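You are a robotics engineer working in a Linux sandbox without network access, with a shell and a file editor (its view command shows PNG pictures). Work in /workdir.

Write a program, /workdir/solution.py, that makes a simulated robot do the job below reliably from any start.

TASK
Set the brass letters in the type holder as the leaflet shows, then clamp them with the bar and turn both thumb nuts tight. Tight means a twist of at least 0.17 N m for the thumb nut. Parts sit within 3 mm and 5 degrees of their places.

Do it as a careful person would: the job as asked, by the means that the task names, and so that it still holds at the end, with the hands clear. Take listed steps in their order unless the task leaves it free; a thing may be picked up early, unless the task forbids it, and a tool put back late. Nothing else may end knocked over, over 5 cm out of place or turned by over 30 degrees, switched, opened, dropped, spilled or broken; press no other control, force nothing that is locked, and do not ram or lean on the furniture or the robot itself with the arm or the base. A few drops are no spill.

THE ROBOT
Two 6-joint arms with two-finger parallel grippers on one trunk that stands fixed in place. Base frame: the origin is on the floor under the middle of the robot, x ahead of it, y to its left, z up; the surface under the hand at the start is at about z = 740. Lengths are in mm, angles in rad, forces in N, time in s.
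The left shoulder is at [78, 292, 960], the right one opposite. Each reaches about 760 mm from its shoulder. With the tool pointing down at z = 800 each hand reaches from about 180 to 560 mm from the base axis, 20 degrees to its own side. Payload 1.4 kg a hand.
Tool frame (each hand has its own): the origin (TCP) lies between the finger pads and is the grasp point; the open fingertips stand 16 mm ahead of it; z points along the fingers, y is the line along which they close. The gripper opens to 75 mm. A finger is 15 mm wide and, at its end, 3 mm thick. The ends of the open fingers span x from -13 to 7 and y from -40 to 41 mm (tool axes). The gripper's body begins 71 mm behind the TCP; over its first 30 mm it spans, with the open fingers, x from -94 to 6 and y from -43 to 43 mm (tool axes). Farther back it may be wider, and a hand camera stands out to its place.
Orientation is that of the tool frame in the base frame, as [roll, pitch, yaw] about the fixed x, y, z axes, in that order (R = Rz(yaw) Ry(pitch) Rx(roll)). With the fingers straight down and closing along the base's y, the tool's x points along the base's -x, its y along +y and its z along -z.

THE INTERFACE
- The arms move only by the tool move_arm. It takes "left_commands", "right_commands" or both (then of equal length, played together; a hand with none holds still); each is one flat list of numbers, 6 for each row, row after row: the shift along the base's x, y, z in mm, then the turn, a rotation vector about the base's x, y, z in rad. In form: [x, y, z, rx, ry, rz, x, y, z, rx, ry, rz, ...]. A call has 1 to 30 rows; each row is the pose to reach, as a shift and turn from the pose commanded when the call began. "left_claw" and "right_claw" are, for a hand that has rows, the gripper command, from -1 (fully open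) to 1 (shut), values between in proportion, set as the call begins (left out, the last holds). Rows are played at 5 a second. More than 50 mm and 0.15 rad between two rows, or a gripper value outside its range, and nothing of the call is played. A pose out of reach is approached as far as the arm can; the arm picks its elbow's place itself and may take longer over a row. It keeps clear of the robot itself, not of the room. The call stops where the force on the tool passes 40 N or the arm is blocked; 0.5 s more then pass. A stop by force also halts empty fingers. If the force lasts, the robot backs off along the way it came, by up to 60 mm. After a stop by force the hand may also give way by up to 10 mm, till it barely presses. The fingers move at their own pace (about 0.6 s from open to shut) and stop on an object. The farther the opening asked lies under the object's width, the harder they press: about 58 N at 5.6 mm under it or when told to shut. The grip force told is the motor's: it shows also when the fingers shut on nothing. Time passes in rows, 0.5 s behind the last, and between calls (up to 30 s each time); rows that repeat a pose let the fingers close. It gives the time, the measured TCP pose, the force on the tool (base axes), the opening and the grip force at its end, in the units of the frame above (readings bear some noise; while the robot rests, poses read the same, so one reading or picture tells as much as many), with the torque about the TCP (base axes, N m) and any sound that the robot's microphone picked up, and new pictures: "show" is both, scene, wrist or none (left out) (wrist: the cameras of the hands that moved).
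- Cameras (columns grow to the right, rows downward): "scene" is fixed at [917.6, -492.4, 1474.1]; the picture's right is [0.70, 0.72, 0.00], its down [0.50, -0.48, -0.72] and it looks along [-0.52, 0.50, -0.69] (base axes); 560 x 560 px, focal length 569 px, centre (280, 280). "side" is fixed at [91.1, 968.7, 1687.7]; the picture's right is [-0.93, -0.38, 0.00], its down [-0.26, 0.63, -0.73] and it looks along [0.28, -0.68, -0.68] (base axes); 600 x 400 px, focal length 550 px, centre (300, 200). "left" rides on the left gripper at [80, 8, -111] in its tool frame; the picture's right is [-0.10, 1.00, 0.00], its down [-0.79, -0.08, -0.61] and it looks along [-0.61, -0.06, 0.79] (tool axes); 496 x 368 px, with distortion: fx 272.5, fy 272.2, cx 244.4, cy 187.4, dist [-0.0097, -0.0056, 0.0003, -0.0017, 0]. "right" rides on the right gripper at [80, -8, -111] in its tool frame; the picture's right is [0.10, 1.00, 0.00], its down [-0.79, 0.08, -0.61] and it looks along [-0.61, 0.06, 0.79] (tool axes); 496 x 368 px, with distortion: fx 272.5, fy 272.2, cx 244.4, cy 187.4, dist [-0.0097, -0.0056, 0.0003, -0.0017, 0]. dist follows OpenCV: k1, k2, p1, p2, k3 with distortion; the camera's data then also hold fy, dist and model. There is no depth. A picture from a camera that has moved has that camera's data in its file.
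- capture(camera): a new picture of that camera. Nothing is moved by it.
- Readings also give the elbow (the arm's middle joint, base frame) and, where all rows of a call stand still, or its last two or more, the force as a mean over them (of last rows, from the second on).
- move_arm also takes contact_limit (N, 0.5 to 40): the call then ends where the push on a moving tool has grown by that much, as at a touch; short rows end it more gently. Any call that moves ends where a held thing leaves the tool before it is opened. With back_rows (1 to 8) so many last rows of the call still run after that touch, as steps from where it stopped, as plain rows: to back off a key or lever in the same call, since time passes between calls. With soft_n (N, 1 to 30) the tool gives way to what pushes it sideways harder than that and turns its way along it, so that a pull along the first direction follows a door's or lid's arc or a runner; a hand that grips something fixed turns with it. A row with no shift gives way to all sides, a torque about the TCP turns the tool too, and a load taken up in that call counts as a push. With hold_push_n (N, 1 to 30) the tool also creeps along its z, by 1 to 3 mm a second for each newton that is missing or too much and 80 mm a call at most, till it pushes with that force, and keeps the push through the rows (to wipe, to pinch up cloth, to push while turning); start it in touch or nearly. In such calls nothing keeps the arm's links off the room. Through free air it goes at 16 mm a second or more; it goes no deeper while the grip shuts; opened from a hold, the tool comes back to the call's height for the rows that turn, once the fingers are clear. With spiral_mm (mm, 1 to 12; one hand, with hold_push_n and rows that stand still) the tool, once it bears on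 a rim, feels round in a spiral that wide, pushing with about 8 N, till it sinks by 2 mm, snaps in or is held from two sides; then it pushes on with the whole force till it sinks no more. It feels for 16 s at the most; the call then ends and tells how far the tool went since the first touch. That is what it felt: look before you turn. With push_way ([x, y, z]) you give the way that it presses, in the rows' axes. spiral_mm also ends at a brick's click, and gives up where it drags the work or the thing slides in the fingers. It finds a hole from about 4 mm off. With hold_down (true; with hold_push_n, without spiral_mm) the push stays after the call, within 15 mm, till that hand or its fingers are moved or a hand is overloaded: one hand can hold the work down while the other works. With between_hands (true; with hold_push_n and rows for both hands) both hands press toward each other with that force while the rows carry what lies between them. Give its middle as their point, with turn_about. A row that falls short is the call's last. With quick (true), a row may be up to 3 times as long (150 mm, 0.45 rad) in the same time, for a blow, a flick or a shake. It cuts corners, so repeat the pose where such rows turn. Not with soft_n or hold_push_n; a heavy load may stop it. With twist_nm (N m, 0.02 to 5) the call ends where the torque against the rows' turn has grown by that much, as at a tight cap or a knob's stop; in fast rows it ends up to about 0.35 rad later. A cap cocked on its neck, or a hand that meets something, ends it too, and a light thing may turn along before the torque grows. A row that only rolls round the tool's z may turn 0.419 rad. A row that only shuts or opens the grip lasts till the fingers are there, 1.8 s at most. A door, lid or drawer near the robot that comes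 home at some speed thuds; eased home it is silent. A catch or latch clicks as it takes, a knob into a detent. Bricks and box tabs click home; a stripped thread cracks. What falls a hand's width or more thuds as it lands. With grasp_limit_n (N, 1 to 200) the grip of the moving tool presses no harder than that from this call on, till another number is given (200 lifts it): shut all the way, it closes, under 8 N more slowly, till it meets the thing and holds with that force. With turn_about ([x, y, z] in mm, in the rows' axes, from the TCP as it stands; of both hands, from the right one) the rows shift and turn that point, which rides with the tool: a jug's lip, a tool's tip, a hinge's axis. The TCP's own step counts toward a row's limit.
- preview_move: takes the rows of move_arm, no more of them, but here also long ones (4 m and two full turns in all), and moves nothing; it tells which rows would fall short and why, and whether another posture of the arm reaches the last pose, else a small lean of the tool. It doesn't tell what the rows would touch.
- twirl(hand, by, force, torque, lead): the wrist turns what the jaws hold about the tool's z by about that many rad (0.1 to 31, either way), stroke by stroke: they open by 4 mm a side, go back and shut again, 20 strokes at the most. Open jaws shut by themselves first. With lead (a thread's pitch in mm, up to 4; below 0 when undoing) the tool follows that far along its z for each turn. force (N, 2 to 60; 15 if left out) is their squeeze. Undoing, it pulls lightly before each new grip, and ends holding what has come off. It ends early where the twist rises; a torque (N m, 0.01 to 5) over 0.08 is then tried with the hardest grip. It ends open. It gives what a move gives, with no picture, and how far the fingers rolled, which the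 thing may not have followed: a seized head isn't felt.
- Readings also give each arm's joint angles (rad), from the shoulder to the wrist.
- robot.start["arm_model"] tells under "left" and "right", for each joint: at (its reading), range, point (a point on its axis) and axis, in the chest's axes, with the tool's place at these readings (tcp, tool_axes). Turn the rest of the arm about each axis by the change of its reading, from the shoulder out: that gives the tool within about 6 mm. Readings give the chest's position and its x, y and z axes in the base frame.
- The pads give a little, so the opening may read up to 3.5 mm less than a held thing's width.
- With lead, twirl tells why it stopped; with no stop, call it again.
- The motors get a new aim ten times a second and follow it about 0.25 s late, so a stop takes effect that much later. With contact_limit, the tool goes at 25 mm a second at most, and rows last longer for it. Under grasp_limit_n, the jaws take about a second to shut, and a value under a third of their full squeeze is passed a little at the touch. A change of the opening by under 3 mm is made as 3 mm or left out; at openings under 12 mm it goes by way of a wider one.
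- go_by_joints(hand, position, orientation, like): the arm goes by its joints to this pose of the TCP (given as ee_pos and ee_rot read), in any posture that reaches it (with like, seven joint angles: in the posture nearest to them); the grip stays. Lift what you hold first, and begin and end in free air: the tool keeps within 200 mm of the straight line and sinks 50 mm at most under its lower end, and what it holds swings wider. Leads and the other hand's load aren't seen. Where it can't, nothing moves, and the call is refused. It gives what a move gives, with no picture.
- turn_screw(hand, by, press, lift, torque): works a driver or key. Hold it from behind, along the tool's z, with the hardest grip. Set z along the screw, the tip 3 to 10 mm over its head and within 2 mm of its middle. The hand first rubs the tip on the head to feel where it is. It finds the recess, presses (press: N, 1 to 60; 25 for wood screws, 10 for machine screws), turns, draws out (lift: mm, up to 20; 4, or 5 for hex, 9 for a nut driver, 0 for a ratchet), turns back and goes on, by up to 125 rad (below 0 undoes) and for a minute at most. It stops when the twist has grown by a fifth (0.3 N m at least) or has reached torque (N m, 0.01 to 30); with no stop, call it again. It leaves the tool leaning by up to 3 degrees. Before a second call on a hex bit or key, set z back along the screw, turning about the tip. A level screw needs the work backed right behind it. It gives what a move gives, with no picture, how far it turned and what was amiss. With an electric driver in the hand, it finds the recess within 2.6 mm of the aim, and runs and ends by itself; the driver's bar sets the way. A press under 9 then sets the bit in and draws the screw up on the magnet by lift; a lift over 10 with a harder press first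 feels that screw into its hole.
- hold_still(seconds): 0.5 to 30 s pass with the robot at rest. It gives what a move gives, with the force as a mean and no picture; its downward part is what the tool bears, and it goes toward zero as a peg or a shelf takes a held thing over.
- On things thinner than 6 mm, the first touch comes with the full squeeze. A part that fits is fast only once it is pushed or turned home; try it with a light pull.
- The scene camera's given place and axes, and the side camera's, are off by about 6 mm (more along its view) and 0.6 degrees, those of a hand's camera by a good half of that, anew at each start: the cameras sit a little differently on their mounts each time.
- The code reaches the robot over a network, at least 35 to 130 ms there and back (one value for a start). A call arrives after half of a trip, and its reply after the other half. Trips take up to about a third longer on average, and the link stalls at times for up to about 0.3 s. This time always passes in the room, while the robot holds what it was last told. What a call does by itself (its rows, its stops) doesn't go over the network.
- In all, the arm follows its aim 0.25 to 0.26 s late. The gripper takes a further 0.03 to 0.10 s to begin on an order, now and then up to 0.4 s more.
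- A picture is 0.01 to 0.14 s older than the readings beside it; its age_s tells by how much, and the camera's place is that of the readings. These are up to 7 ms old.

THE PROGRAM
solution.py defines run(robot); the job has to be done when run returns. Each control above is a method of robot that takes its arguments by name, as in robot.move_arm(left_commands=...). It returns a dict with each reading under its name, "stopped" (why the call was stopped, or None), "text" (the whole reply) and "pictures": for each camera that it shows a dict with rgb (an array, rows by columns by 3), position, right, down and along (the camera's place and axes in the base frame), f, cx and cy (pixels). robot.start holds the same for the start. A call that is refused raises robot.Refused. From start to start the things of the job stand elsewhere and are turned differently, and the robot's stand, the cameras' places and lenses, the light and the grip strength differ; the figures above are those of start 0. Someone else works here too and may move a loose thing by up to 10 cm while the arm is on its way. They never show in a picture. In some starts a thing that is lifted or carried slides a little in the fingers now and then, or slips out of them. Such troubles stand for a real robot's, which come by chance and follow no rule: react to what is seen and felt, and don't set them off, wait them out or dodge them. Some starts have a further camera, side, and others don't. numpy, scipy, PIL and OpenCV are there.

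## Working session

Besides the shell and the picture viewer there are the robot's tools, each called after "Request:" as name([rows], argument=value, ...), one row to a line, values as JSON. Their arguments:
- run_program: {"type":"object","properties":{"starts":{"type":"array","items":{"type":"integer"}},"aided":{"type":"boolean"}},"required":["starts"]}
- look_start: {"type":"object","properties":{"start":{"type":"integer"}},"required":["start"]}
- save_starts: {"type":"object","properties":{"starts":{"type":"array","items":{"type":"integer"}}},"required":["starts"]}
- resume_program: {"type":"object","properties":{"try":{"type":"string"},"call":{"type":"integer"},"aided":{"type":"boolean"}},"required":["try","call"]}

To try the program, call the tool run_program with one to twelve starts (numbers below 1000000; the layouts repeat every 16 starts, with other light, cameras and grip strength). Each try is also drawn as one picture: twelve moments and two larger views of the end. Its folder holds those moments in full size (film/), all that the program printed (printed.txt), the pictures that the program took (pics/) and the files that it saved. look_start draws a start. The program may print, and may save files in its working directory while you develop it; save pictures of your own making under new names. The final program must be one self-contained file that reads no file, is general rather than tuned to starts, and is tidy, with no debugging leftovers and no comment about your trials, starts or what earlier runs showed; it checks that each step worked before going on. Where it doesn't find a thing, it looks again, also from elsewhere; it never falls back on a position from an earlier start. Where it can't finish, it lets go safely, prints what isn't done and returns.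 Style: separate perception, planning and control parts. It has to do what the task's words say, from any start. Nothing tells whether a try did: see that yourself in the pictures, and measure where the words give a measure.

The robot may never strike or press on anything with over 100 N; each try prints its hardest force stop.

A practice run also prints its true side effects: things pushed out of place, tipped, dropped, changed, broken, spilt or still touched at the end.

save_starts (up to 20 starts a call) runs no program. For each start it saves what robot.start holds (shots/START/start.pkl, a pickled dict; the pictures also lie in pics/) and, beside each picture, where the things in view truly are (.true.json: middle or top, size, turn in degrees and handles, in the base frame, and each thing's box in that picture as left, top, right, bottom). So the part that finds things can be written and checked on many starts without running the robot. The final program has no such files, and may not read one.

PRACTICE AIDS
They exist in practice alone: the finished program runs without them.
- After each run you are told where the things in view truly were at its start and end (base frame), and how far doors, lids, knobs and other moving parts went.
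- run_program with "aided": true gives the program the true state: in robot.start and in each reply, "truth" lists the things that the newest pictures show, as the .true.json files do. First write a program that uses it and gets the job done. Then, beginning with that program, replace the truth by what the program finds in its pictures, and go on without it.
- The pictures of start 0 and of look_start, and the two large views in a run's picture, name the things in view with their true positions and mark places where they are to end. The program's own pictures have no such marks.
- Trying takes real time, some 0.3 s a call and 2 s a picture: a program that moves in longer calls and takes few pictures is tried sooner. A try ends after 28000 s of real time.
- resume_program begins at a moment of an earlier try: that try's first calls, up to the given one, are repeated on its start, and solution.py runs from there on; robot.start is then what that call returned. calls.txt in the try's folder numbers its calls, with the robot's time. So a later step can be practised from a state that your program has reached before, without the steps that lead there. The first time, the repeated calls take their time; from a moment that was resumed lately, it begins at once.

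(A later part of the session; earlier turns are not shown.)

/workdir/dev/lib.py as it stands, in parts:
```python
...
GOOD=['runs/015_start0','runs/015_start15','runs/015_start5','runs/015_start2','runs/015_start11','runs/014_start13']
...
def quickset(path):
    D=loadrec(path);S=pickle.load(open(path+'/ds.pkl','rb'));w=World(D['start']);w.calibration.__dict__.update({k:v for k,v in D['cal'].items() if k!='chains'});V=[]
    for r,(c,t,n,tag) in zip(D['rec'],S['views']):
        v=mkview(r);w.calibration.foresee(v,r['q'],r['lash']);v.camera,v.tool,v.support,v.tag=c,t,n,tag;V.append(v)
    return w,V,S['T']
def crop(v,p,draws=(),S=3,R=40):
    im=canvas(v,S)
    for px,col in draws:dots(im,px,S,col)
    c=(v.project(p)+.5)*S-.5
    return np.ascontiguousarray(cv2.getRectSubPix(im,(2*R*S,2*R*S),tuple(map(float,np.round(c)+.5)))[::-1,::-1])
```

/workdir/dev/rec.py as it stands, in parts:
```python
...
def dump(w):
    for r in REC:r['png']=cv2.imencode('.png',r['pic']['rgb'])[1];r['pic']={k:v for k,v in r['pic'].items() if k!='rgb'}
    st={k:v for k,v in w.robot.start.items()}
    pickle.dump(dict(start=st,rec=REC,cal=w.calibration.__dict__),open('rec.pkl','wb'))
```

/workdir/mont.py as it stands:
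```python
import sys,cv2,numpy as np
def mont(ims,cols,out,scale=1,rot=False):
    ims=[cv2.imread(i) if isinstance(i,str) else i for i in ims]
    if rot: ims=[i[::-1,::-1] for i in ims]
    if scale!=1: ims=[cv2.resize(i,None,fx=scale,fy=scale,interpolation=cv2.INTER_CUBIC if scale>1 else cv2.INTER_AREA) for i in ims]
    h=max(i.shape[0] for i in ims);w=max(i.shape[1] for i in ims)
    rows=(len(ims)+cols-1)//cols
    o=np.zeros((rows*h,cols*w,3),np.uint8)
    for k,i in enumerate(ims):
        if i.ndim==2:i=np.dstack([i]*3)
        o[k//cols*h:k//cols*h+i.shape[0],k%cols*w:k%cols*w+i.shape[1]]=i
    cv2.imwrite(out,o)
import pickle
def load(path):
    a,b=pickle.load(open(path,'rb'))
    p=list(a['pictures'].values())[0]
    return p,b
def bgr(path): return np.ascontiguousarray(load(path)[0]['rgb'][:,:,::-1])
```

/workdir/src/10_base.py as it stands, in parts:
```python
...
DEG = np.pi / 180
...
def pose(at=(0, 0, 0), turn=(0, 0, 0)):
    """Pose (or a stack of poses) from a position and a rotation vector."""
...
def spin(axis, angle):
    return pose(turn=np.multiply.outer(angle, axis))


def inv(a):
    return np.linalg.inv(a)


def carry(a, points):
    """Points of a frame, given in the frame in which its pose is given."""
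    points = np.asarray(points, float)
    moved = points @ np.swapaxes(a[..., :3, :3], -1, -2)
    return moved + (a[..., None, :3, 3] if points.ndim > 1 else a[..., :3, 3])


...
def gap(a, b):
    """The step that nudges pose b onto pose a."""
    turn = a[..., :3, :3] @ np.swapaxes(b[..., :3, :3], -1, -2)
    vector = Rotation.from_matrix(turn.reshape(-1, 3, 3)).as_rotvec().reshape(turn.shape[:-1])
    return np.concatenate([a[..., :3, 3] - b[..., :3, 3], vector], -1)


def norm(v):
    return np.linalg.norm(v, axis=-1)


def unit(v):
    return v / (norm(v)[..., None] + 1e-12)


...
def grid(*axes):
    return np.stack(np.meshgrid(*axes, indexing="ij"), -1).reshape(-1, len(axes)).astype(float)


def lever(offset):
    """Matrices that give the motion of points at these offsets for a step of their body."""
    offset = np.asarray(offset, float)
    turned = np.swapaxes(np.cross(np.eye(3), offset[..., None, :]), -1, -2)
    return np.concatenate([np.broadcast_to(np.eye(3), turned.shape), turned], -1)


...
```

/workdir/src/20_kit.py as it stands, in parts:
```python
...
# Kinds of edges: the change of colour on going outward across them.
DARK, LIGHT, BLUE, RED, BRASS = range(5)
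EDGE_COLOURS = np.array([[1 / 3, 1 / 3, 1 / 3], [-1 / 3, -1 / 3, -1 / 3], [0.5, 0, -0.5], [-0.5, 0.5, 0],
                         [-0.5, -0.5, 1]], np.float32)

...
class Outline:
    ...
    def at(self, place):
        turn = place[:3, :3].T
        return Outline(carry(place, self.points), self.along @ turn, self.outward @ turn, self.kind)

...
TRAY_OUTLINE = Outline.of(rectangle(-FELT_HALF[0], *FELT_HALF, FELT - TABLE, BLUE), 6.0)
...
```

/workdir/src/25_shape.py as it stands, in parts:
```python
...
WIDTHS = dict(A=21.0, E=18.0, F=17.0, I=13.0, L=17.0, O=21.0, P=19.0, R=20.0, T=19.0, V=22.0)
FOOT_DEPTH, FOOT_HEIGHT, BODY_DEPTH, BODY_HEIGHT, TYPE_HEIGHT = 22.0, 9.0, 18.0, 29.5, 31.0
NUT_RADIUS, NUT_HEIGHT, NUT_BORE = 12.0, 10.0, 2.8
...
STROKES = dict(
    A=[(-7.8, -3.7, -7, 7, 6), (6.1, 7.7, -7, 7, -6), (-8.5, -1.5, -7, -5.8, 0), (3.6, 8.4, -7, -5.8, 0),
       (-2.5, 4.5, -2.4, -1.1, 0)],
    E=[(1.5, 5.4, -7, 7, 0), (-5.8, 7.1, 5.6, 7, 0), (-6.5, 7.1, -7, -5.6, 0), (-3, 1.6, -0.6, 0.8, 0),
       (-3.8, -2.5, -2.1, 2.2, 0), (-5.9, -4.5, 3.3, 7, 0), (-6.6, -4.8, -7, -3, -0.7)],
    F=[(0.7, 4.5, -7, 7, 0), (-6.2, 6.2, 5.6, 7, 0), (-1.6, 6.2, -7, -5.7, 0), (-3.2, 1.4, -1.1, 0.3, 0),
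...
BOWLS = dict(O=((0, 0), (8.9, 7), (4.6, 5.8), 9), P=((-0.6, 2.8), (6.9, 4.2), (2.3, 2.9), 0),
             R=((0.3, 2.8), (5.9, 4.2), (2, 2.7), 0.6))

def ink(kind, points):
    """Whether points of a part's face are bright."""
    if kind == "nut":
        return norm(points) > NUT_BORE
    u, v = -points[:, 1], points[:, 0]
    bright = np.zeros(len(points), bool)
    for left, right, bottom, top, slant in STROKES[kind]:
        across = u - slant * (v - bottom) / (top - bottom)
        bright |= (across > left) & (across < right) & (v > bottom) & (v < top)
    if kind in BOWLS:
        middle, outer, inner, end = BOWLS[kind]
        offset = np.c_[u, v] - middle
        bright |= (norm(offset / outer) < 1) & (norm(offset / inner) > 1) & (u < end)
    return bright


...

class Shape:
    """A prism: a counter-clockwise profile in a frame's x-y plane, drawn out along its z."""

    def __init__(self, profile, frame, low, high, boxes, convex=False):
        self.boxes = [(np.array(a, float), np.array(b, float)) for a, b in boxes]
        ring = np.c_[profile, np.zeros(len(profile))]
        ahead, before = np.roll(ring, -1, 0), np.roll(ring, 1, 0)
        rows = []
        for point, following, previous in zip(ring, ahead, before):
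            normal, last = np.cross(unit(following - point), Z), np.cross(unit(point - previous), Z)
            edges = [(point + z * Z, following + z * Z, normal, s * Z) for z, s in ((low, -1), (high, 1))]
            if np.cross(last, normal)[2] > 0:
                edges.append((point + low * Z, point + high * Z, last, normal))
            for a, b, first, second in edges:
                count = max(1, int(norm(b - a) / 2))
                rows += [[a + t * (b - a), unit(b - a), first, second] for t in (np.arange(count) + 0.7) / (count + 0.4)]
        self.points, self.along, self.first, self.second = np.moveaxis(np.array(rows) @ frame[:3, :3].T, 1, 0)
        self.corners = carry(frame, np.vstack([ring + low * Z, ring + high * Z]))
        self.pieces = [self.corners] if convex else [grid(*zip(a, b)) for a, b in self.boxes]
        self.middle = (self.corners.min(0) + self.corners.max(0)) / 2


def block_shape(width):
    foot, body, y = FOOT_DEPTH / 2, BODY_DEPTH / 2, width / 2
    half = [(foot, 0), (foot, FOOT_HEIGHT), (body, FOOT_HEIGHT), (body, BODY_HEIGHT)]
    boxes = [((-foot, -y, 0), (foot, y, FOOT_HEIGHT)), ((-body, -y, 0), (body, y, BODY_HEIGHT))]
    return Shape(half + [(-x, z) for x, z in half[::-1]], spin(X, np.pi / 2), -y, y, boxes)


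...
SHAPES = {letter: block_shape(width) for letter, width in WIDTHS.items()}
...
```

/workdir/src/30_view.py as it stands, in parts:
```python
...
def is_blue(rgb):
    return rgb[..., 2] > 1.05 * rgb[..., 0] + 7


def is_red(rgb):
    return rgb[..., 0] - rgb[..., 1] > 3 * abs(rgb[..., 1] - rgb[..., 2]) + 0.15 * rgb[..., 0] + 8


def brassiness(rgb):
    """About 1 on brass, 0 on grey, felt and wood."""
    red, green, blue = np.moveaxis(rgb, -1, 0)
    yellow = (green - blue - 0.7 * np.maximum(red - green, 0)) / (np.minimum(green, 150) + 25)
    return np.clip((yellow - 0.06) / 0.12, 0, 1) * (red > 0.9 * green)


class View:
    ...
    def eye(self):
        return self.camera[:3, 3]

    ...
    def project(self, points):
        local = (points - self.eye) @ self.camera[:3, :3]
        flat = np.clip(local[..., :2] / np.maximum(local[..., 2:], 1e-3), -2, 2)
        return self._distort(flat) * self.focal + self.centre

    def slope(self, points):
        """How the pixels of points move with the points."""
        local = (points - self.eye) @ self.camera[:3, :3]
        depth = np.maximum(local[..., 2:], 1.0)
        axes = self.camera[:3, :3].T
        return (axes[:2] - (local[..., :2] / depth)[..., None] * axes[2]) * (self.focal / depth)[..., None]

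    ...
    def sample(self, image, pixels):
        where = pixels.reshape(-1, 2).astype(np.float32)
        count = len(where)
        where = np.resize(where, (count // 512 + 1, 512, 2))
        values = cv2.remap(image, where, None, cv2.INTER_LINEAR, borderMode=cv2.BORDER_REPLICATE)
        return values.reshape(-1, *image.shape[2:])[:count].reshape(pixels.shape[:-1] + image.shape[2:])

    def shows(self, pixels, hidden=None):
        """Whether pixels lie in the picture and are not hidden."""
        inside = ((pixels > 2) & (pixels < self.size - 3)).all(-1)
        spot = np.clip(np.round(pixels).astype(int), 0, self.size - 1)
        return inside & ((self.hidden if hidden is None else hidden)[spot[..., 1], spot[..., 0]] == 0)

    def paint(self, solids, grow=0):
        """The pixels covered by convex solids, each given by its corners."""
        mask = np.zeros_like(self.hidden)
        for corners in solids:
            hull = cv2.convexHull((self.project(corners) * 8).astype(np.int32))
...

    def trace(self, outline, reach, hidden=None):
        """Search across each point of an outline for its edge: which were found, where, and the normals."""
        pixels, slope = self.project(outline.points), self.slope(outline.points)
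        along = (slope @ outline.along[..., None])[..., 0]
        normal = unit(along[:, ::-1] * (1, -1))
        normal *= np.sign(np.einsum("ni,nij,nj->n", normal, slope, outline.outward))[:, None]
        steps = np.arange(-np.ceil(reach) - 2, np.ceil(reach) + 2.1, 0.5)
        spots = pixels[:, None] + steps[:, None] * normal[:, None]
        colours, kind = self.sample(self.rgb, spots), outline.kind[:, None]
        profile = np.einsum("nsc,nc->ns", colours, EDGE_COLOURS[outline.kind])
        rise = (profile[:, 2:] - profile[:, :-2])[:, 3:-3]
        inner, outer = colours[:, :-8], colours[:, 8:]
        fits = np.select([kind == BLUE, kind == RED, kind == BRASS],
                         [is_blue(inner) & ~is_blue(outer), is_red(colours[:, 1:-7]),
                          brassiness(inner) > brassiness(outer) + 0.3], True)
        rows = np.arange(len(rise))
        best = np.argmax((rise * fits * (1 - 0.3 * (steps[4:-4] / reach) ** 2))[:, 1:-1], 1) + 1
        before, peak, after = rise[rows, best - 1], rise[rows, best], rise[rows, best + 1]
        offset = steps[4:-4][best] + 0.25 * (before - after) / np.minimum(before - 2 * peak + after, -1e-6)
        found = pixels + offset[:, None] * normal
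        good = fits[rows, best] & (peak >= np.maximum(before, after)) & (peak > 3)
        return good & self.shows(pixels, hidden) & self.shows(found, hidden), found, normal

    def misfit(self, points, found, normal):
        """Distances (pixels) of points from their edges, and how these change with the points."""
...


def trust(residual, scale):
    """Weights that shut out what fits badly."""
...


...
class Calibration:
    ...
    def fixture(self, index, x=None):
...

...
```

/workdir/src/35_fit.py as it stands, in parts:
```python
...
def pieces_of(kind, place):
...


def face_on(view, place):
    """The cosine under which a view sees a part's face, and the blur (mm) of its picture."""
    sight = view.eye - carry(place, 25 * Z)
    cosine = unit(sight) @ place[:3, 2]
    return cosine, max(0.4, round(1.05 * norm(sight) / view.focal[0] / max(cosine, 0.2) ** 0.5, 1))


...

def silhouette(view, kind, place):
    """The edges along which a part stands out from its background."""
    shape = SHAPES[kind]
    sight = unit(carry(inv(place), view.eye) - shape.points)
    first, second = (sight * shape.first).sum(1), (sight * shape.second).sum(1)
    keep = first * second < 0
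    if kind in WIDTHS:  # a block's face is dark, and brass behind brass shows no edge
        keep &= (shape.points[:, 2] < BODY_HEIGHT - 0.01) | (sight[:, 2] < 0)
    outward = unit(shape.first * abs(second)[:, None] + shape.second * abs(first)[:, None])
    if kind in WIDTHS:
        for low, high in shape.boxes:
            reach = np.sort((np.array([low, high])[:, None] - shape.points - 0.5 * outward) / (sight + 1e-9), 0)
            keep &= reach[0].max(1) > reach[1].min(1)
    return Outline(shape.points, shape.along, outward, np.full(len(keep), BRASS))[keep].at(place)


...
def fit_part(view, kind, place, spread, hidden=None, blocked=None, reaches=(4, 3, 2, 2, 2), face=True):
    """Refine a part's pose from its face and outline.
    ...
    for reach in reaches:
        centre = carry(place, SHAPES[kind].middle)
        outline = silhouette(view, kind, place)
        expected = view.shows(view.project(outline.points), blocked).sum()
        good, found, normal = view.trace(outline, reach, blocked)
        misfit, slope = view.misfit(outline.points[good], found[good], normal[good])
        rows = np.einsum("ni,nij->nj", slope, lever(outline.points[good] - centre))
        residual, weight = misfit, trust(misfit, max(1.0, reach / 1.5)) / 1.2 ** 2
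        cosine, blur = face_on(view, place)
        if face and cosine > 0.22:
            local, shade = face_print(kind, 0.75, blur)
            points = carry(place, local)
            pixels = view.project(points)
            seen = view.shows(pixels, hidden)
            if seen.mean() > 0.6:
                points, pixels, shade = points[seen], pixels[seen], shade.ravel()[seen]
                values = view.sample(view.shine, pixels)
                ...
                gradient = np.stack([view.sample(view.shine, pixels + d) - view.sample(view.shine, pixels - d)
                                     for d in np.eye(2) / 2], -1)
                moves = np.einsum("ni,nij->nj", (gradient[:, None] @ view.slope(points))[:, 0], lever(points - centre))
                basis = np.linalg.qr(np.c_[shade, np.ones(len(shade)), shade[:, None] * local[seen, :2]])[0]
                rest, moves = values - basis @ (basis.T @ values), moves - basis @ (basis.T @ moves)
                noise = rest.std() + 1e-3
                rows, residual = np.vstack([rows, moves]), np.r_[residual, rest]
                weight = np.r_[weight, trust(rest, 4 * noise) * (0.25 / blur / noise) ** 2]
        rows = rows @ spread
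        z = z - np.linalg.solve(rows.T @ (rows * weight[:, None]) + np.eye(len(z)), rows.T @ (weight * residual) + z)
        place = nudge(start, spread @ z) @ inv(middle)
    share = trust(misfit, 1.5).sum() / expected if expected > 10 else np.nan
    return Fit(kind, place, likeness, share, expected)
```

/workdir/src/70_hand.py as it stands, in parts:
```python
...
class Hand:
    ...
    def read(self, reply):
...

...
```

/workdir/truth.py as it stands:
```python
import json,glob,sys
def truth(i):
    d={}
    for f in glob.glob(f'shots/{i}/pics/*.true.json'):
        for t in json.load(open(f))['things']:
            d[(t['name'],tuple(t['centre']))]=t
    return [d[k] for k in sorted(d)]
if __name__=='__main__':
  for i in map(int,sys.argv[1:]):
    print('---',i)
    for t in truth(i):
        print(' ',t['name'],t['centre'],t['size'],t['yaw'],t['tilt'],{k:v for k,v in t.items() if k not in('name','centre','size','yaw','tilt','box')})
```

View /workdir/pics/m.png

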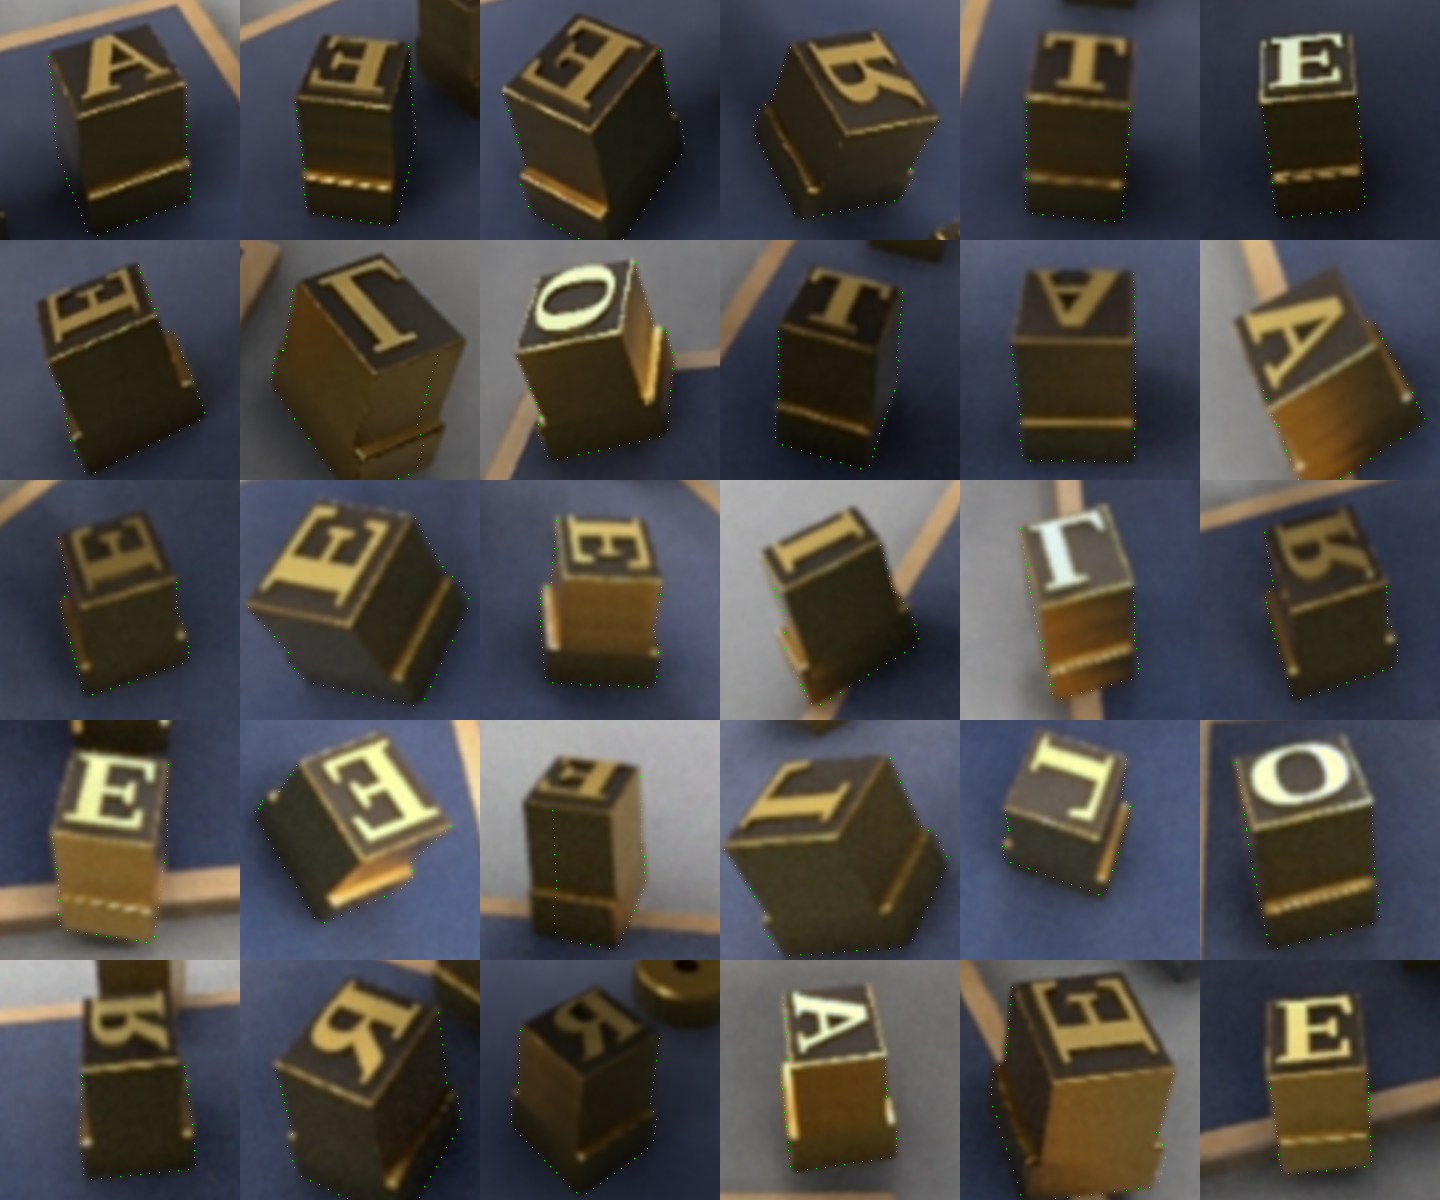

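```bash
cd /workdir && python - <<'E'
s=open('src/25_shape.py').read()
a=s.index('def ink(kind');b=s.index('class Shape')
s=s[:a]+'''GRAIN, SHEET = 0.25, 64  # faces are drawn with cells this size, this many to each side


@lru_cache(maxsize=None)
def ink(kind):
    """The bright parts of a face, drawn over its x and y."""
    fine = (np.arange(5 * (2 * SHEET + 1)) - 5 * SHEET - 2) * GRAIN / 5
    v, u = np.meshgrid(fine, -fine, indexing="ij")
    bright = np.hypot(u, v) > NUT_BORE if kind == "nut" else np.zeros(u.shape, bool)
    for left, right, bottom, top, slant in STROKES.get(kind, ()):
        across = u - slant * (v - bottom) / (top - bottom)
        bright |= (across > left) & (across < right) & (v > bottom) & (v < top)
    if kind in BOWLS:
        middle, outer, inner, end = BOWLS[kind]
        offset = np.dstack([u, v]) - middle
        bright |= (norm(offset / outer) < 1) & (norm(offset / inner) > 1) & (u < end)
    return cv2.resize(bright.astype(np.float32), (2 * SHEET + 1,) * 2, interpolation=cv2.INTER_AREA)


'''+s[b:]
open('src/25_shape.py','w').write(s)
s=open('src/35_fit.py').read()
a=s.index('def face_on');b=s.index('def silhouette')
s=s[:a]+'''class FacePrint:
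    """How a part's face looks from a view: a grid over it, and on that the relief's top and walls."""

    CELL = 3 * GRAIN

    def __init__(self, view, kind, place):
        level, relief = (NUT_HEIGHT, 0.0) if kind == "nut" else (TYPE_HEIGHT, TYPE_HEIGHT - BODY_HEIGHT)
        sight = carry(inv(place), view.eye) - level * Z
        self.cosine = unit(sight)[2]
        slant = sight[:2] / max(sight[2], 0.25 * norm(sight))
        blur = 1.05 * norm(sight) / view.focal[0]
        self.grain = blur / max(self.cosine, 0.25) ** 0.5
        top = ink(kind)
        walls = np.max([np.roll(top, np.round(slant * relief * k / 3 / GRAIN).astype(int), (0, 1)) for k in range(4)], 0)
        offsets = grid(np.arange(-14, 15), np.arange(-14, 15)) * GRAIN / blur
        kernel = np.exp(-0.5 * ((offsets @ inv(np.eye(2) + np.outer(slant, slant))) * offsets).sum(1))
        drawn = cv2.filter2D(np.dstack([top, walls - top]), -1, (kernel / kernel.sum()).reshape(29, 29))
        half = (7.5, 7.5) if kind == "nut" else (BODY_DEPTH / 2 - 0.7, WIDTHS[kind] / 2 - 0.7)
        self.shift = np.round(slant * relief / self.CELL).astype(int)
        rows, columns = (3 * (np.arange(-int(h / self.CELL), int(h / self.CELL) + 1) + s) for h, s in zip(half, self.shift))
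        drawn = drawn[np.ix_((rows + SHEET).clip(0, 2 * SHEET), (columns + SHEET).clip(0, 2 * SHEET))]
        self.top, self.walls = drawn[..., 0], drawn[..., 1]
        self.points = grid(rows * GRAIN, columns * GRAIN, [level])


def evidence(kind, likeness):
    """How strongly a likeness speaks for a kind; a narrow glyph explains less than a wide one."""
    return -np.log(1.03 - max(likeness, 0) ** 2) * WIDTHS.get(kind, 18.0) ** 0.5


def read_face(view, place, reach, kinds, turns, hidden=None):
    """Search the plane of a face for glyphs. Gives for each kind its likeness and pose, the best first."""
    cells = int((reach + 15) / FacePrint.CELL)
    span = np.arange(-cells, cells + 1) * FacePrint.CELL
    plane = grid(span, span, [NUT_HEIGHT if "nut" in kinds else TYPE_HEIGHT])
    best = {kind: (kind, -1.0, place) for kind in kinds}
    for frame in place @ spin(Z, np.asarray(turns, float)):
        pixels = view.project(carry(frame, plane))
        patch = view.sample(view.shine, pixels).reshape(len(span), -1)
        unseen = cv2.blur((~view.shows(pixels, hidden)).reshape(patch.shape).astype(np.float32), (19, 19)) > 0.15
        for kind in kinds:
            face = FacePrint(view, kind, frame)
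            score = cv2.matchTemplate(patch, face.top + 0.5 * face.walls, cv2.TM_CCOEFF_NORMED)
            i, j = np.array(face.top.shape) // 2
            xs, ys = span[i:-i] - face.shift[0] * face.CELL, span[j:-j] - face.shift[1] * face.CELL
            score[unseen[i:-i, j:-j] | (np.hypot(xs[:, None], ys) > reach)] = -1
            row, column = np.unravel_index(np.argmax(score), score.shape)
            if score[row, column] > best[kind][1]:
                best[kind] = kind, float(score[row, column]), frame @ pose((xs[row], ys[column], 0))
    return sorted(best.values(), key=lambda entry: -evidence(*entry[:2]))


'''+s[b:]
a=s.index('        cosine, blur = face_on');b=s.index('        rows = rows @ spread')
s=s[:a]+'''        drawn = FacePrint(view, kind, place) if face else None
        if face and drawn.cosine > 0.25:
            pixels = view.project(carry(place, drawn.points))
            seen = view.shows(pixels, hidden)
            if seen.mean() > 0.6:
                local, pixels = drawn.points[seen], pixels[seen]
                top, walls, points = drawn.top.ravel()[seen], drawn.walls.ravel()[seen], carry(place, local)
                values = view.sample(view.shine, pixels)
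                gradient = np.stack([view.sample(view.shine, pixels + d) - view.sample(view.shine, pixels - d)
                                     for d in np.eye(2) / 2], -1)
                moves = np.einsum("ni,nij->nj", (gradient[:, None] @ view.slope(points))[:, 0], lever(points - centre))
                gains = np.linalg.lstsq(np.c_[top, walls, top ** 0], values, rcond=1e-3)[0]
                shade = top + walls * np.clip(gains[1] / max(gains[0], 1), 0, 0.9)
                likeness = float(np.corrcoef(shade, values + 1e-4 * shade)[0, 1])
                basis = np.linalg.qr(np.c_[shade, top ** 0, shade[:, None] * local[:, :2]])[0]
                rest, moves = values - basis @ (basis.T @ values), moves - basis @ (basis.T @ moves)
                noise = rest.std() + 1e-3
                rows, residual = np.vstack([rows, moves]), np.r_[residual, rest]
                weight = np.r_[weight, trust(rest, 4 * noise) * (0.25 / drawn.grain / noise) ** 2]
'''+s[b:]
open('src/35_fit.py','w').write(s)
E
cat > f2.py <<'E'
exec(open('dev/lib.py').read())
items=[]
for path in GOOD:
    w,V,T=quickset(path)
    for n,t in enumerate(T):
        if t['tilt']:continue
        B=pose((*t['centre'][:2],t['foot']),t['yaw']*Z)
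        for v in V:
            d=v.eye-carry(B,25*Z)
            if norm(d)<200 and unit(d)[2]>0.5 and v.shows(v.project(carry(B,SHAPES[t['letter']].corners))).all() and v.support>20:
                k,l,p=read_face(v,B,9,[t['letter']],[0])[0];items.append((v,k,p,B,unit(d),path,n))
def ev(show=False):
    F=[]
    for v,k,p,B,d,path,n in items:
        g=fit_part(v,k,p,np.diag([6,6,6,.01,.01,.1]));e=gap(g.pose,B)
        F.append([g.face,g.outline,e[2],e[:2]@unit(d[:2]),norm(e[:2]),d[2],v.support])
    F=np.array(F)
    if show:print(np.nanpercentile(F,[2,10,50,90,98],axis=0))
    return np.nanmedian(F,0)
print(len(items));ev(True)
for name,vals in (('BODY_HEIGHT',(30.2,29.8,29.5,29,28.5)),('FOOT_HEIGHT',(7,8,9,10)),('BODY_DEPTH',(17,17.5,18,18.5,19)),('FOOT_DEPTH',(21,21.5,22,22.5))):
    old=globals()[name]
    for x in vals:
        globals()[name]=x
        for k in WIDTHS:SHAPES[k]=block_shape(WIDTHS[k])
        print(name,x,np.round(ev()*[100,100,1,1,1,1,1],2))
    globals()[name]=old
E
time python f2.py
```

```text
149
[[  0.88   0.05  -5.86  -7.37   0.83   0.56  25.  ]
 [  0.94   0.27  -4.55  -4.31   1.23   0.59  35.  ]
 [  0.97   0.47  -2.78  -2.3    2.64   0.7   79.  ]
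 [  0.98   0.73  -1.69  -0.39   4.73   0.86 183.  ]
 [  0.99   0.82  -1.16   1.04   7.61   0.92 223.36]]
BODY_HEIGHT 30.2 [97.12 47.61 -2.44 -1.98  2.5   0.7  79.  ]
BODY_HEIGHT 29.8 [97.01 45.61 -2.65 -2.13  2.6   0.7  79.  ]
BODY_HEIGHT 29.5 [96.67 47.41 -2.78 -2.3   2.64  0.7  79.  ]
BODY_HEIGHT 29 [95.5  46.93 -3.   -2.51  2.85  0.7  79.  ]
BODY_HEIGHT 28.5 [93.86 46.88 -2.96 -2.4   2.85  0.7  79.  ]
FOOT_HEIGHT 7 [96.67 44.97 -2.68 -2.22  2.64  0.7  79.  ]
FOOT_HEIGHT 8 [96.65 45.85 -2.69 -2.34  2.67  0.7  79.  ]
FOOT_HEIGHT 9 [96.67 47.41 -2.78 -2.3   2.64  0.7  79.  ]
FOOT_HEIGHT 10 [96.66 48.32 -2.72 -2.38  2.66  0.7  79.  ]
BODY_DEPTH 17 [97.31 42.88 -2.21 -1.71  2.2   0.7  79.  ]
BODY_DEPTH 17.5 [97.4  45.48 -2.27 -1.91  2.35  0.7  79.  ]
BODY_DEPTH 18 [96.67 47.41 -2.78 -2.3   2.64  0.7  79.  ]
BODY_DEPTH 18.5 [96.68 47.09 -2.86 -2.53  2.8   0.7  79.  ]
BODY_DEPTH 19 [96.69 45.88 -2.97 -2.6   2.91  0.7  79.  ]
FOOT_DEPTH 21 [96.67 45.6  -2.51 -1.77  2.4   0.7  79.  ]
FOOT_DEPTH 21.5 [96.64 46.6  -2.57 -2.01  2.59  0.7  79.  ]
FOOT_DEPTH 22 [96.67 47.41 -2.78 -2.3   2.64  0.7  79.  ]
FOOT_DEPTH 22.5 [96.68 45.36 -2.9  -2.58  2.88  0.7  79.  ]
real	1m10.305s
user	1m9.590s
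sys	0m0.707s
```

```bash
cd /workdir && cat > f3.py <<'E'
exec(open('f2.py').read().split('def ev')[0])
F=[];M=[]
for v,k,p,B,d,path,n in items:
    allb=np.ones_like(v.hidden)
    g0=fit_part(v,k,p,np.diag([6,6,.01,.001,.001,.1]),blocked=allb)
    g=fit_part(v,k,g0.pose,np.diag([6,6,6,.01,.01,.1]),blocked=allb);e=gap(g.pose,B)
    h=fit_part(v,k,g0.pose,np.diag([6,6,6,.01,.01,.1]),face=False);e2=gap(h.pose,B)
    o=silhouette(v,k,g0.pose);good,found,normal=v.trace(o,3);m,_=v.misfit(o.points,found,normal);loc=carry(inv(g0.pose),o.points)
    M.append(np.c_[m,loc[:,2],abs(o.along[:,2]),good,np.full(len(m),v.side=='left'),np.full(len(m),B[2,3])])
    F.append([g0.face,g.face,e[2],e2[2],norm(gap(g0.pose,B)[:2]),gap(g0.pose,B)[:2]@unit(d[:2]),d[2],v.side=='left'])
F=np.array(F);print(np.nanpercentile(F,[2,10,50,90,98],axis=0))
for s in(0,1):print(s,np.nanmedian(F[F[:,-1]==s],0))
for lo,hi in((.5,.62),(.62,.75),(.75,1)):print(lo,np.nanmedian(F[(F[:,6]>lo)&(F[:,6]<hi)],0))
M=np.vstack(M)
for name,sel in(('bottom',M[:,1]<.1),('footvert',(M[:,2]>.9)&(M[:,1]<9)),('bodyvert',(M[:,2]>.9)&(M[:,1]>9)),('shoulder',(M[:,2]<.1)&(M[:,1]>1))):
    for z in (740,748):
        S=M[sel&(abs(M[:,5]-z)<1)];print(name,z,len(S),S[:,3].mean().round(2),np.percentile(S[S[:,3]>0,0],[10,25,50,75,90]))
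E
python f3.py
```

```text
[[ 0.85  0.88 -6.97 -4.63  0.14 -3.77  0.56  0.  ]
 [ 0.91  0.94 -5.15 -3.4   0.37 -0.89  0.59  1.  ]
 [ 0.96  0.97 -2.6  -1.8   1.03  0.36  0.7   1.  ]
 [ 0.98  0.98 -1.48  0.03  3.99  2.73  0.86  1.  ]
 [ 0.99  0.99 -0.44  1.36  6.68  4.    0.92  1.  ]]
0 [ 0.97  0.97 -2.8  -1.08  0.59  0.2   0.7   0.  ]
1 [ 0.96  0.97 -2.57 -1.94  1.05  0.38  0.7   1.  ]
0.5 [ 0.94  0.96 -2.94 -1.51  1.11  0.46  0.59  1.  ]
0.62 [ 0.96  0.97 -2.37 -1.95  1.11  0.36  0.69  1.  ]
0.75 [ 0.97  0.97 -2.71 -1.8   0.96  0.24  0.81  1.  ]
bottom 740 163 0.5 [-0.03  0.18  0.57  0.89  1.08]
bottom 748 2644 0.45 [0.34 0.6  0.93 1.16 1.55]
footvert 740 64 0.55 [0.12 0.49 0.71 1.08 1.39]
footvert 748 1128 0.51 [0.4  0.61 1.01 1.43 1.69]
bodyvert 740 142 0.58 [-0.53 -0.11  0.14  0.53  0.67]
bodyvert 748 2454 0.55 [-0.16  0.12  0.47  0.69  0.99]
shoulder 740 23 0.7 [-0.94 -0.62 -0.47  0.05  0.18]
shoulder 748 551 0.77 [-0.84 -0.47 -0.13  0.17  0.47]
```

```bash
cd /workdir && cat > f4.py <<'E'
exec(open('dev/lib.py').read())
items=[];C={'side':[],'wood':[],'felt':[],'table':[]};ims=[]
for path in GOOD:
    w,V,T=quickset(path)
    for v in V:
        if v.support<20:continue
        for i in(1,2):
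            o=TRAY_OUTLINE;P=carry(w.calibration.fixture(i),o.points+3*o.outward);px=v.project(P);s=v.shows(px)&(norm(P-v.eye)<300);C['wood'].append(v.sample(v.rgb,px)[s])
            P=carry(w.calibration.fixture(i),o.points-8*o.outward);px=v.project(P);s=v.shows(px)&(norm(P-v.eye)<300);C['felt'].append(v.sample(v.rgb,px)[s])
            P=carry(w.calibration.fixture(i),o.points+25*o.outward-8*Z);px=v.project(P);s=v.shows(px)&(norm(P-v.eye)<300);C['table'].append(v.sample(v.rgb,px)[s])
    for n,t in enumerate(T):
        if t['tilt']:continue
        B=pose((*t['centre'][:2],t['foot']),t['yaw']*Z)
        for v in V:
            d=v.eye-carry(B,25*Z)
            if norm(d)<200 and unit(d)[2]>0.5 and v.shows(v.project(carry(B,SHAPES[t['letter']].corners))).all() and v.support>20:
                k,l,p=read_face(v,B,9,[t['letter']],[0])[0]
                m=cv2.erode(v.paint(pieces_of(k,p)),None,iterations=2)&~v.paint([carry(p,grid([-9,9],[-WIDTHS[k]/2,WIDTHS[k]/2],[29.5,31]))],1)
                C['side'].append(v.rgb[m>0][::7]);items.append(0)
                if len(items)%9==0:
                    a=crop(v,carry(p,15*Z),S=2);r=v.rgb;v.rgb=np.dstack([v.brass*255]*3);ims+=[a,crop(v,carry(p,15*Z),S=2)];v.rgb=r
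C={k:np.vstack(c) for k,c in C.items()};pickle.dump(C,open('colours.pkl','wb'))
H=[]
for ax in(0,1):
  im=np.zeros((500,760,3),np.float32)
  for (k,c),col in zip(C.items(),[(0,1,1),(0,0,1),(1,.3,0),(.5,.5,.5)]):
    r,g,b=c.T;y=(g-b)/(g+10);x=(r-g)/(g+10)*700+200 if ax==0 else g*2.9
    h=np.zeros((500,760),np.float32);np.add.at(h,(np.clip(330-y*330,0,499).astype(int),np.clip(x,0,759).astype(int)),1);h=cv2.GaussianBlur(h,(0,0),1.5);im+=np.clip(h/len(c)*3e4,0,1)[...,None]**.5*col
  for y in np.arange(-.4,1,.1):im[int(330-y*330),::4]=.4 if abs(y)>.01 else 1
  for x in (np.arange(-.2,.8,.1)*700+200 if ax==0 else np.arange(0,255,50)*2.9):im[::4,int(x)]=.4
  H.append(np.clip(im*255,0,255).astype(np.uint8))
mont(ims,8,'pics/m.png');a=cv2.imread('pics/m.png');mont([np.hstack(H),a],1,'pics/m.png')
E
python f4.py
```

```text
(no output)
```

View /workdir/pics/m.png

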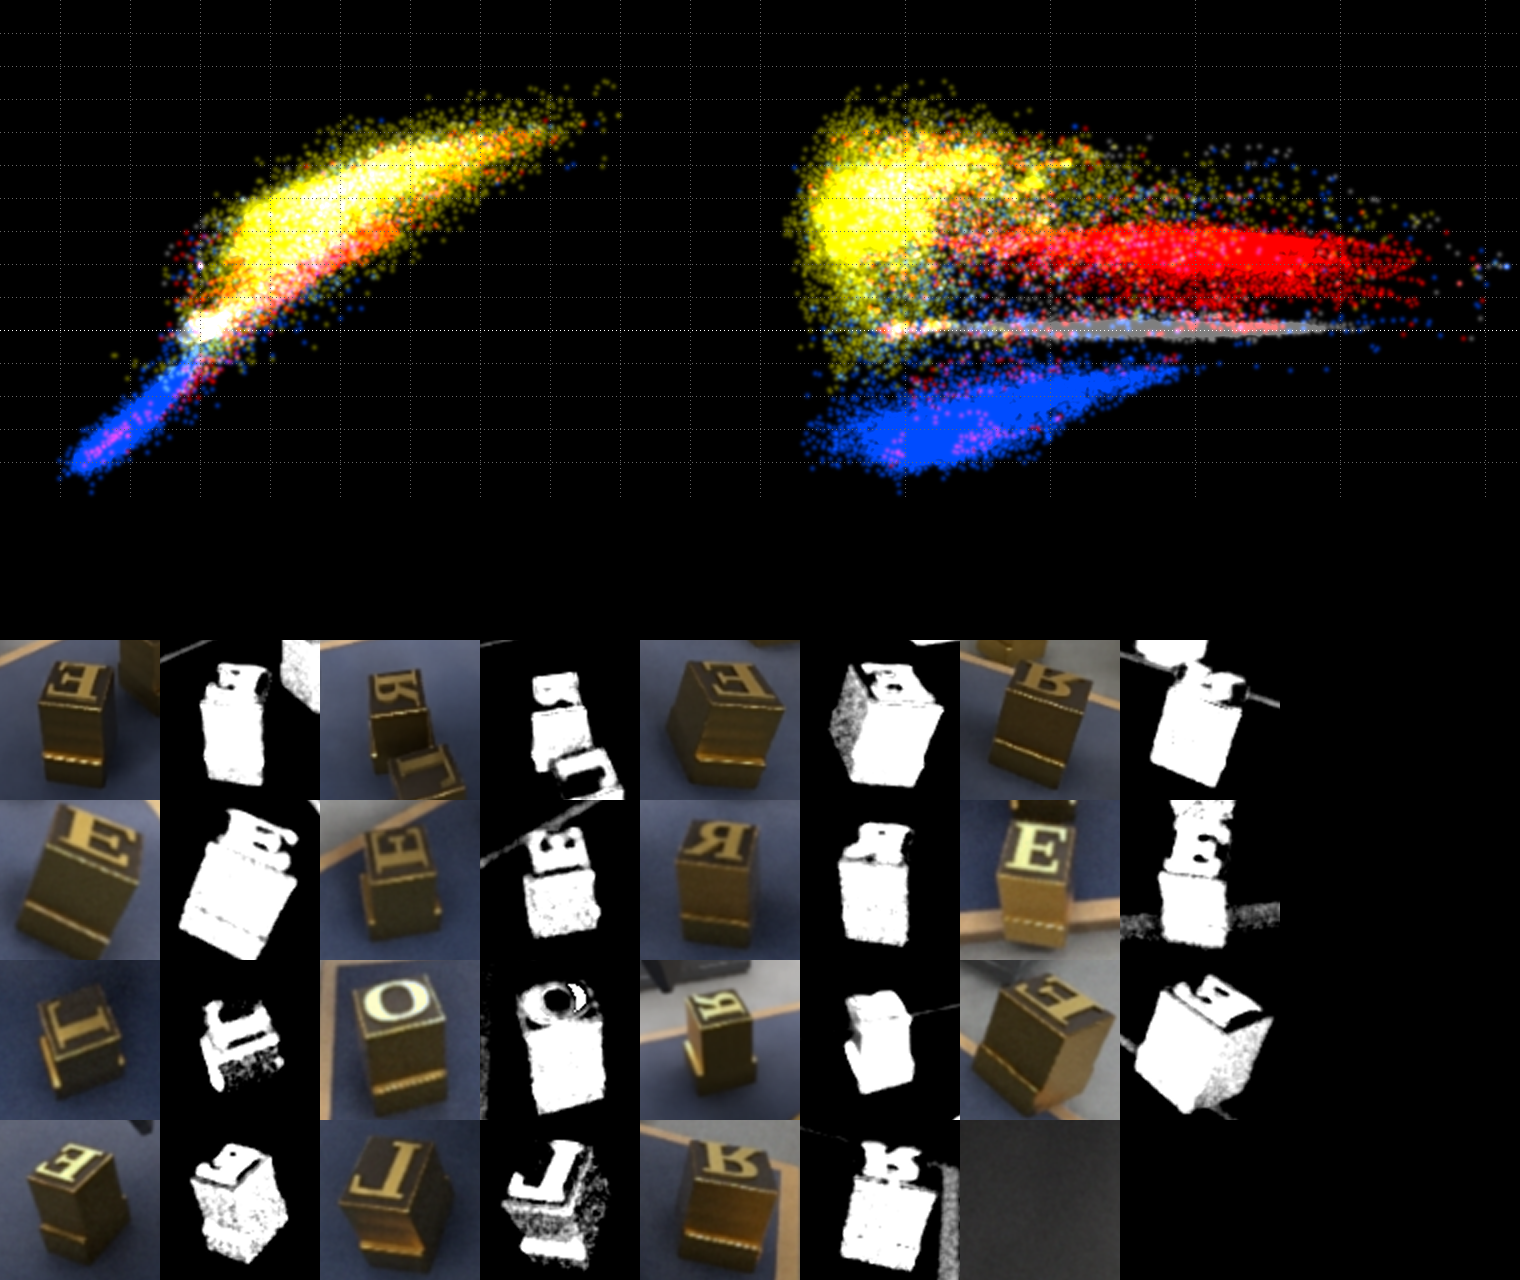

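```bash
cd /workdir && python - <<'E'
s=open('src/30_view.py').read()
s=s.replace("""    yellow = (green - blue - 0.7 * np.maximum(red - green, 0)) / (np.minimum(green, 150) + 25)
    return np.clip((yellow - 0.06) / 0.12, 0, 1) * (red > 0.9 * green)""","""    yellow = (green - blue - 0.85 * np.maximum(red - green, 0)) / (np.minimum(green, 170) + 22)
    return np.clip((yellow - 0.045) / 0.1, 0, 1) * (red > 0.9 * green)""")
a=s.index("        profile = np.einsum(");b=s.index("        return good & self.shows(pixels, hidden)")
s=s[:a]+"""        change = (colours[:, 2:] - colours[:, :-2])[:, 3:-3]
        rise = np.where(kind < BRASS, np.einsum("nsc,nc->ns", change, EDGE_COLOURS[outline.kind % BRASS]), norm(change))
        inner, outer = colours[:, :-8], colours[:, 8:]
        fits = np.select([kind == BLUE, kind == RED, kind == BRASS],
                         [is_blue(inner) & ~is_blue(outer), is_red(colours[:, 1:-7]),
                          brassiness(inner) > brassiness(outer) + 0.3], True)
        fits = fits[:, 1:-1] & (rise[:, 1:-1] >= np.maximum(np.maximum(rise[:, 2:], rise[:, :-2]), 3))
        rows = np.arange(len(rise))
        best = np.argmax(rise[:, 1:-1] * fits * (1 - 0.3 * (steps[5:-5] / reach) ** 2), 1)
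        before, peak, after = (rise[rows, best + k] for k in range(3))
        offset = steps[5:-5][best] + 0.25 * (before - after) / np.minimum(before - 2 * peak + after, -1e-6)
        good = fits[rows, best]
        found = pixels + (good * offset)[:, None] * normal
"""+s[b:]
open('src/30_view.py','w').write(s)
s=open('src/20_kit.py').read()
s=s.replace("""DARK, LIGHT, BLUE, RED, BRASS = range(5)
EDGE_COLOURS = np.array([[1 / 3, 1 / 3, 1 / 3], [-1 / 3, -1 / 3, -1 / 3], [0.5, 0, -0.5], [-0.5, 0.5, 0],
                         [-0.5, -0.5, 1]], np.float32)""","""DARK, LIGHT, BLUE, RED, BRASS, STEEL = range(6)
EDGE_COLOURS = np.array([[1 / 3, 1 / 3, 1 / 3], [-1 / 3, -1 / 3, -1 / 3], [0.5, 0, -0.5], [-0.5, 0.5, 0]], np.float32)""")
open('src/20_kit.py','w').write(s)
s=open('src/35_fit.py').read()
s=s.replace("""                gains = np.linalg.lstsq(np.c_[top, walls, top ** 0], values, rcond=1e-3)[0]""","""                rim = drawn.rim[seen]
                gains = np.linalg.lstsq(np.c_[top, walls, top ** 0, rim], values, rcond=1e-3)[0]""")
s=s.replace("""np.linalg.qr(np.c_[shade, top ** 0, shade[:, None] * local[:, :2]])[0]""","""np.linalg.qr(np.c_[shade, top ** 0, shade[:, None] * local[:, :2], rim])[0]""")
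s=s.replace("""        self.points = grid(rows * GRAIN, columns * GRAIN, [level])
""","""        self.points = grid(rows * GRAIN, columns * GRAIN, [level])
        inset = np.c_[self.points[:, :2] - self.points[0, :2], self.points[-1, :2] - self.points[:, :2]]
        self.rim = np.exp(-0.5 * ((inset + 0.5) / (self.grain + 0.2)) ** 2)  # stray light from the face's four edges
""")
s=s.replace("(BODY_DEPTH / 2 - 0.7, WIDTHS[kind] / 2 - 0.7)","(BODY_DEPTH / 2 - INSET, WIDTHS[kind] / 2 - INSET)").replace("class FacePrint:","INSET=0.7\nBL=1.05\nclass FacePrint:").replace("blur = 1.05 *","blur = BL *")
open('src/35_fit.py','w').write(s)
E
python f3.py; cat > f5.py <<'E'
exec(open('f2.py').read().split('def ev')[0])
items=items[::2]
def ev():
    F=[]
    for v,k,p,B,d,path,n in items:
        allb=np.ones_like(v.hidden)
        g=fit_part(v,k,p,np.diag([6,6,6,.1,.1,.1]),blocked=allb,reaches=(2,)*7);e=gap(g.pose,B)
        F.append([g.face*100,e[2],norm(e[3:5])/DEG,e[3:]@np.cross(Z,unit(d*[1,1,0]))/DEG])
    F=np.array(F);return np.nanmedian(F,0),np.nanpercentile(F,84,axis=0)-np.nanpercentile(F,16,axis=0)
for name,vals in (('INSET',(.2,.7,1.4)),('BL',(.8,1.3,1.6)),('BODY_HEIGHT',(30.3,30,29))):
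    old=globals()[name]
    for x in vals:
        globals()[name]=x;print(name,x,*ev())
    globals()[name]=old
E
python f5.py
```

```text
[[ 0.83  0.84 -4.05 -6.08  0.24 -3.64  0.56  0.  ]
 [ 0.9   0.92 -2.85 -4.49  0.4  -0.86  0.59  1.  ]
 [ 0.96  0.96 -1.24 -2.63  1.06  0.45  0.7   1.  ]
 [ 0.98  0.98  0.14 -0.74  4.03  2.63  0.86  1.  ]
 [ 0.99  0.99  1.08  0.28  6.62  4.04  0.92  1.  ]]
0 [ 0.97  0.97 -1.43 -1.39  0.65  0.24  0.7   0.  ]
1 [ 0.95  0.96 -1.24 -2.69  1.08  0.48  0.7   1.  ]
0.5 [ 0.94  0.94 -1.34 -2.09  1.05  0.5   0.59  1.  ]
0.62 [ 0.96  0.96 -1.17 -2.77  1.11  0.45  0.69  1.  ]
0.75 [ 0.97  0.97 -1.33 -2.89  0.99  0.33  0.81  1.  ]
bottom 740 153 0.64 [-0.35 -0.08  0.45  0.71  2.02]
bottom 748 2644 0.64 [0.23 0.52 0.85 1.16 1.67]
footvert 740 64 0.66 [0.14 0.39 1.01 1.24 1.47]
footvert 748 1128 0.7 [0.35 0.61 1.   1.44 1.83]
bodyvert 740 142 0.65 [-0.39 -0.04  0.39  0.78  1.36]
bodyvert 748 2454 0.72 [-0.11  0.17  0.51  0.86  1.43]
shoulder 740 33 0.88 [-0.85 -0.11  0.4   0.88  0.94]
shoulder 748 549 0.93 [-0.55 -0.1   0.45  1.06  1.95]
INSET 0.2 [95.53 -1.34  0.91  0.02] [4.5  2.73 1.55 1.43]
INSET 0.7 [96.24 -1.01  0.99  0.04] [4.58 3.02 1.62 1.59]
INSET 1.4 [98.26 -0.8   0.97  0.09] [1.86 2.24 1.45 1.6 ]
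BL 0.8 [96.86 -1.15  0.94  0.25] [4.78 2.52 1.56 1.55]
BL 1.3 [94.63 -1.14  1.05 -0.35] [4.8  2.65 1.66 1.82]
BL 1.6 [92.7  -1.3   1.43 -0.84] [6.75 2.24 1.91 1.99]
BODY_HEIGHT 30.3 [96.76 -1.28  1.01  0.01] [5.38 2.62 1.41 1.63]
BODY_HEIGHT 30 [96.68 -1.26  1.09  0.  ] [5.05 2.83 1.55 1.58]
BODY_HEIGHT 29 [94.63 -1.31  1.03  0.18] [6.13 2.83 1.43 1.7 ]
```

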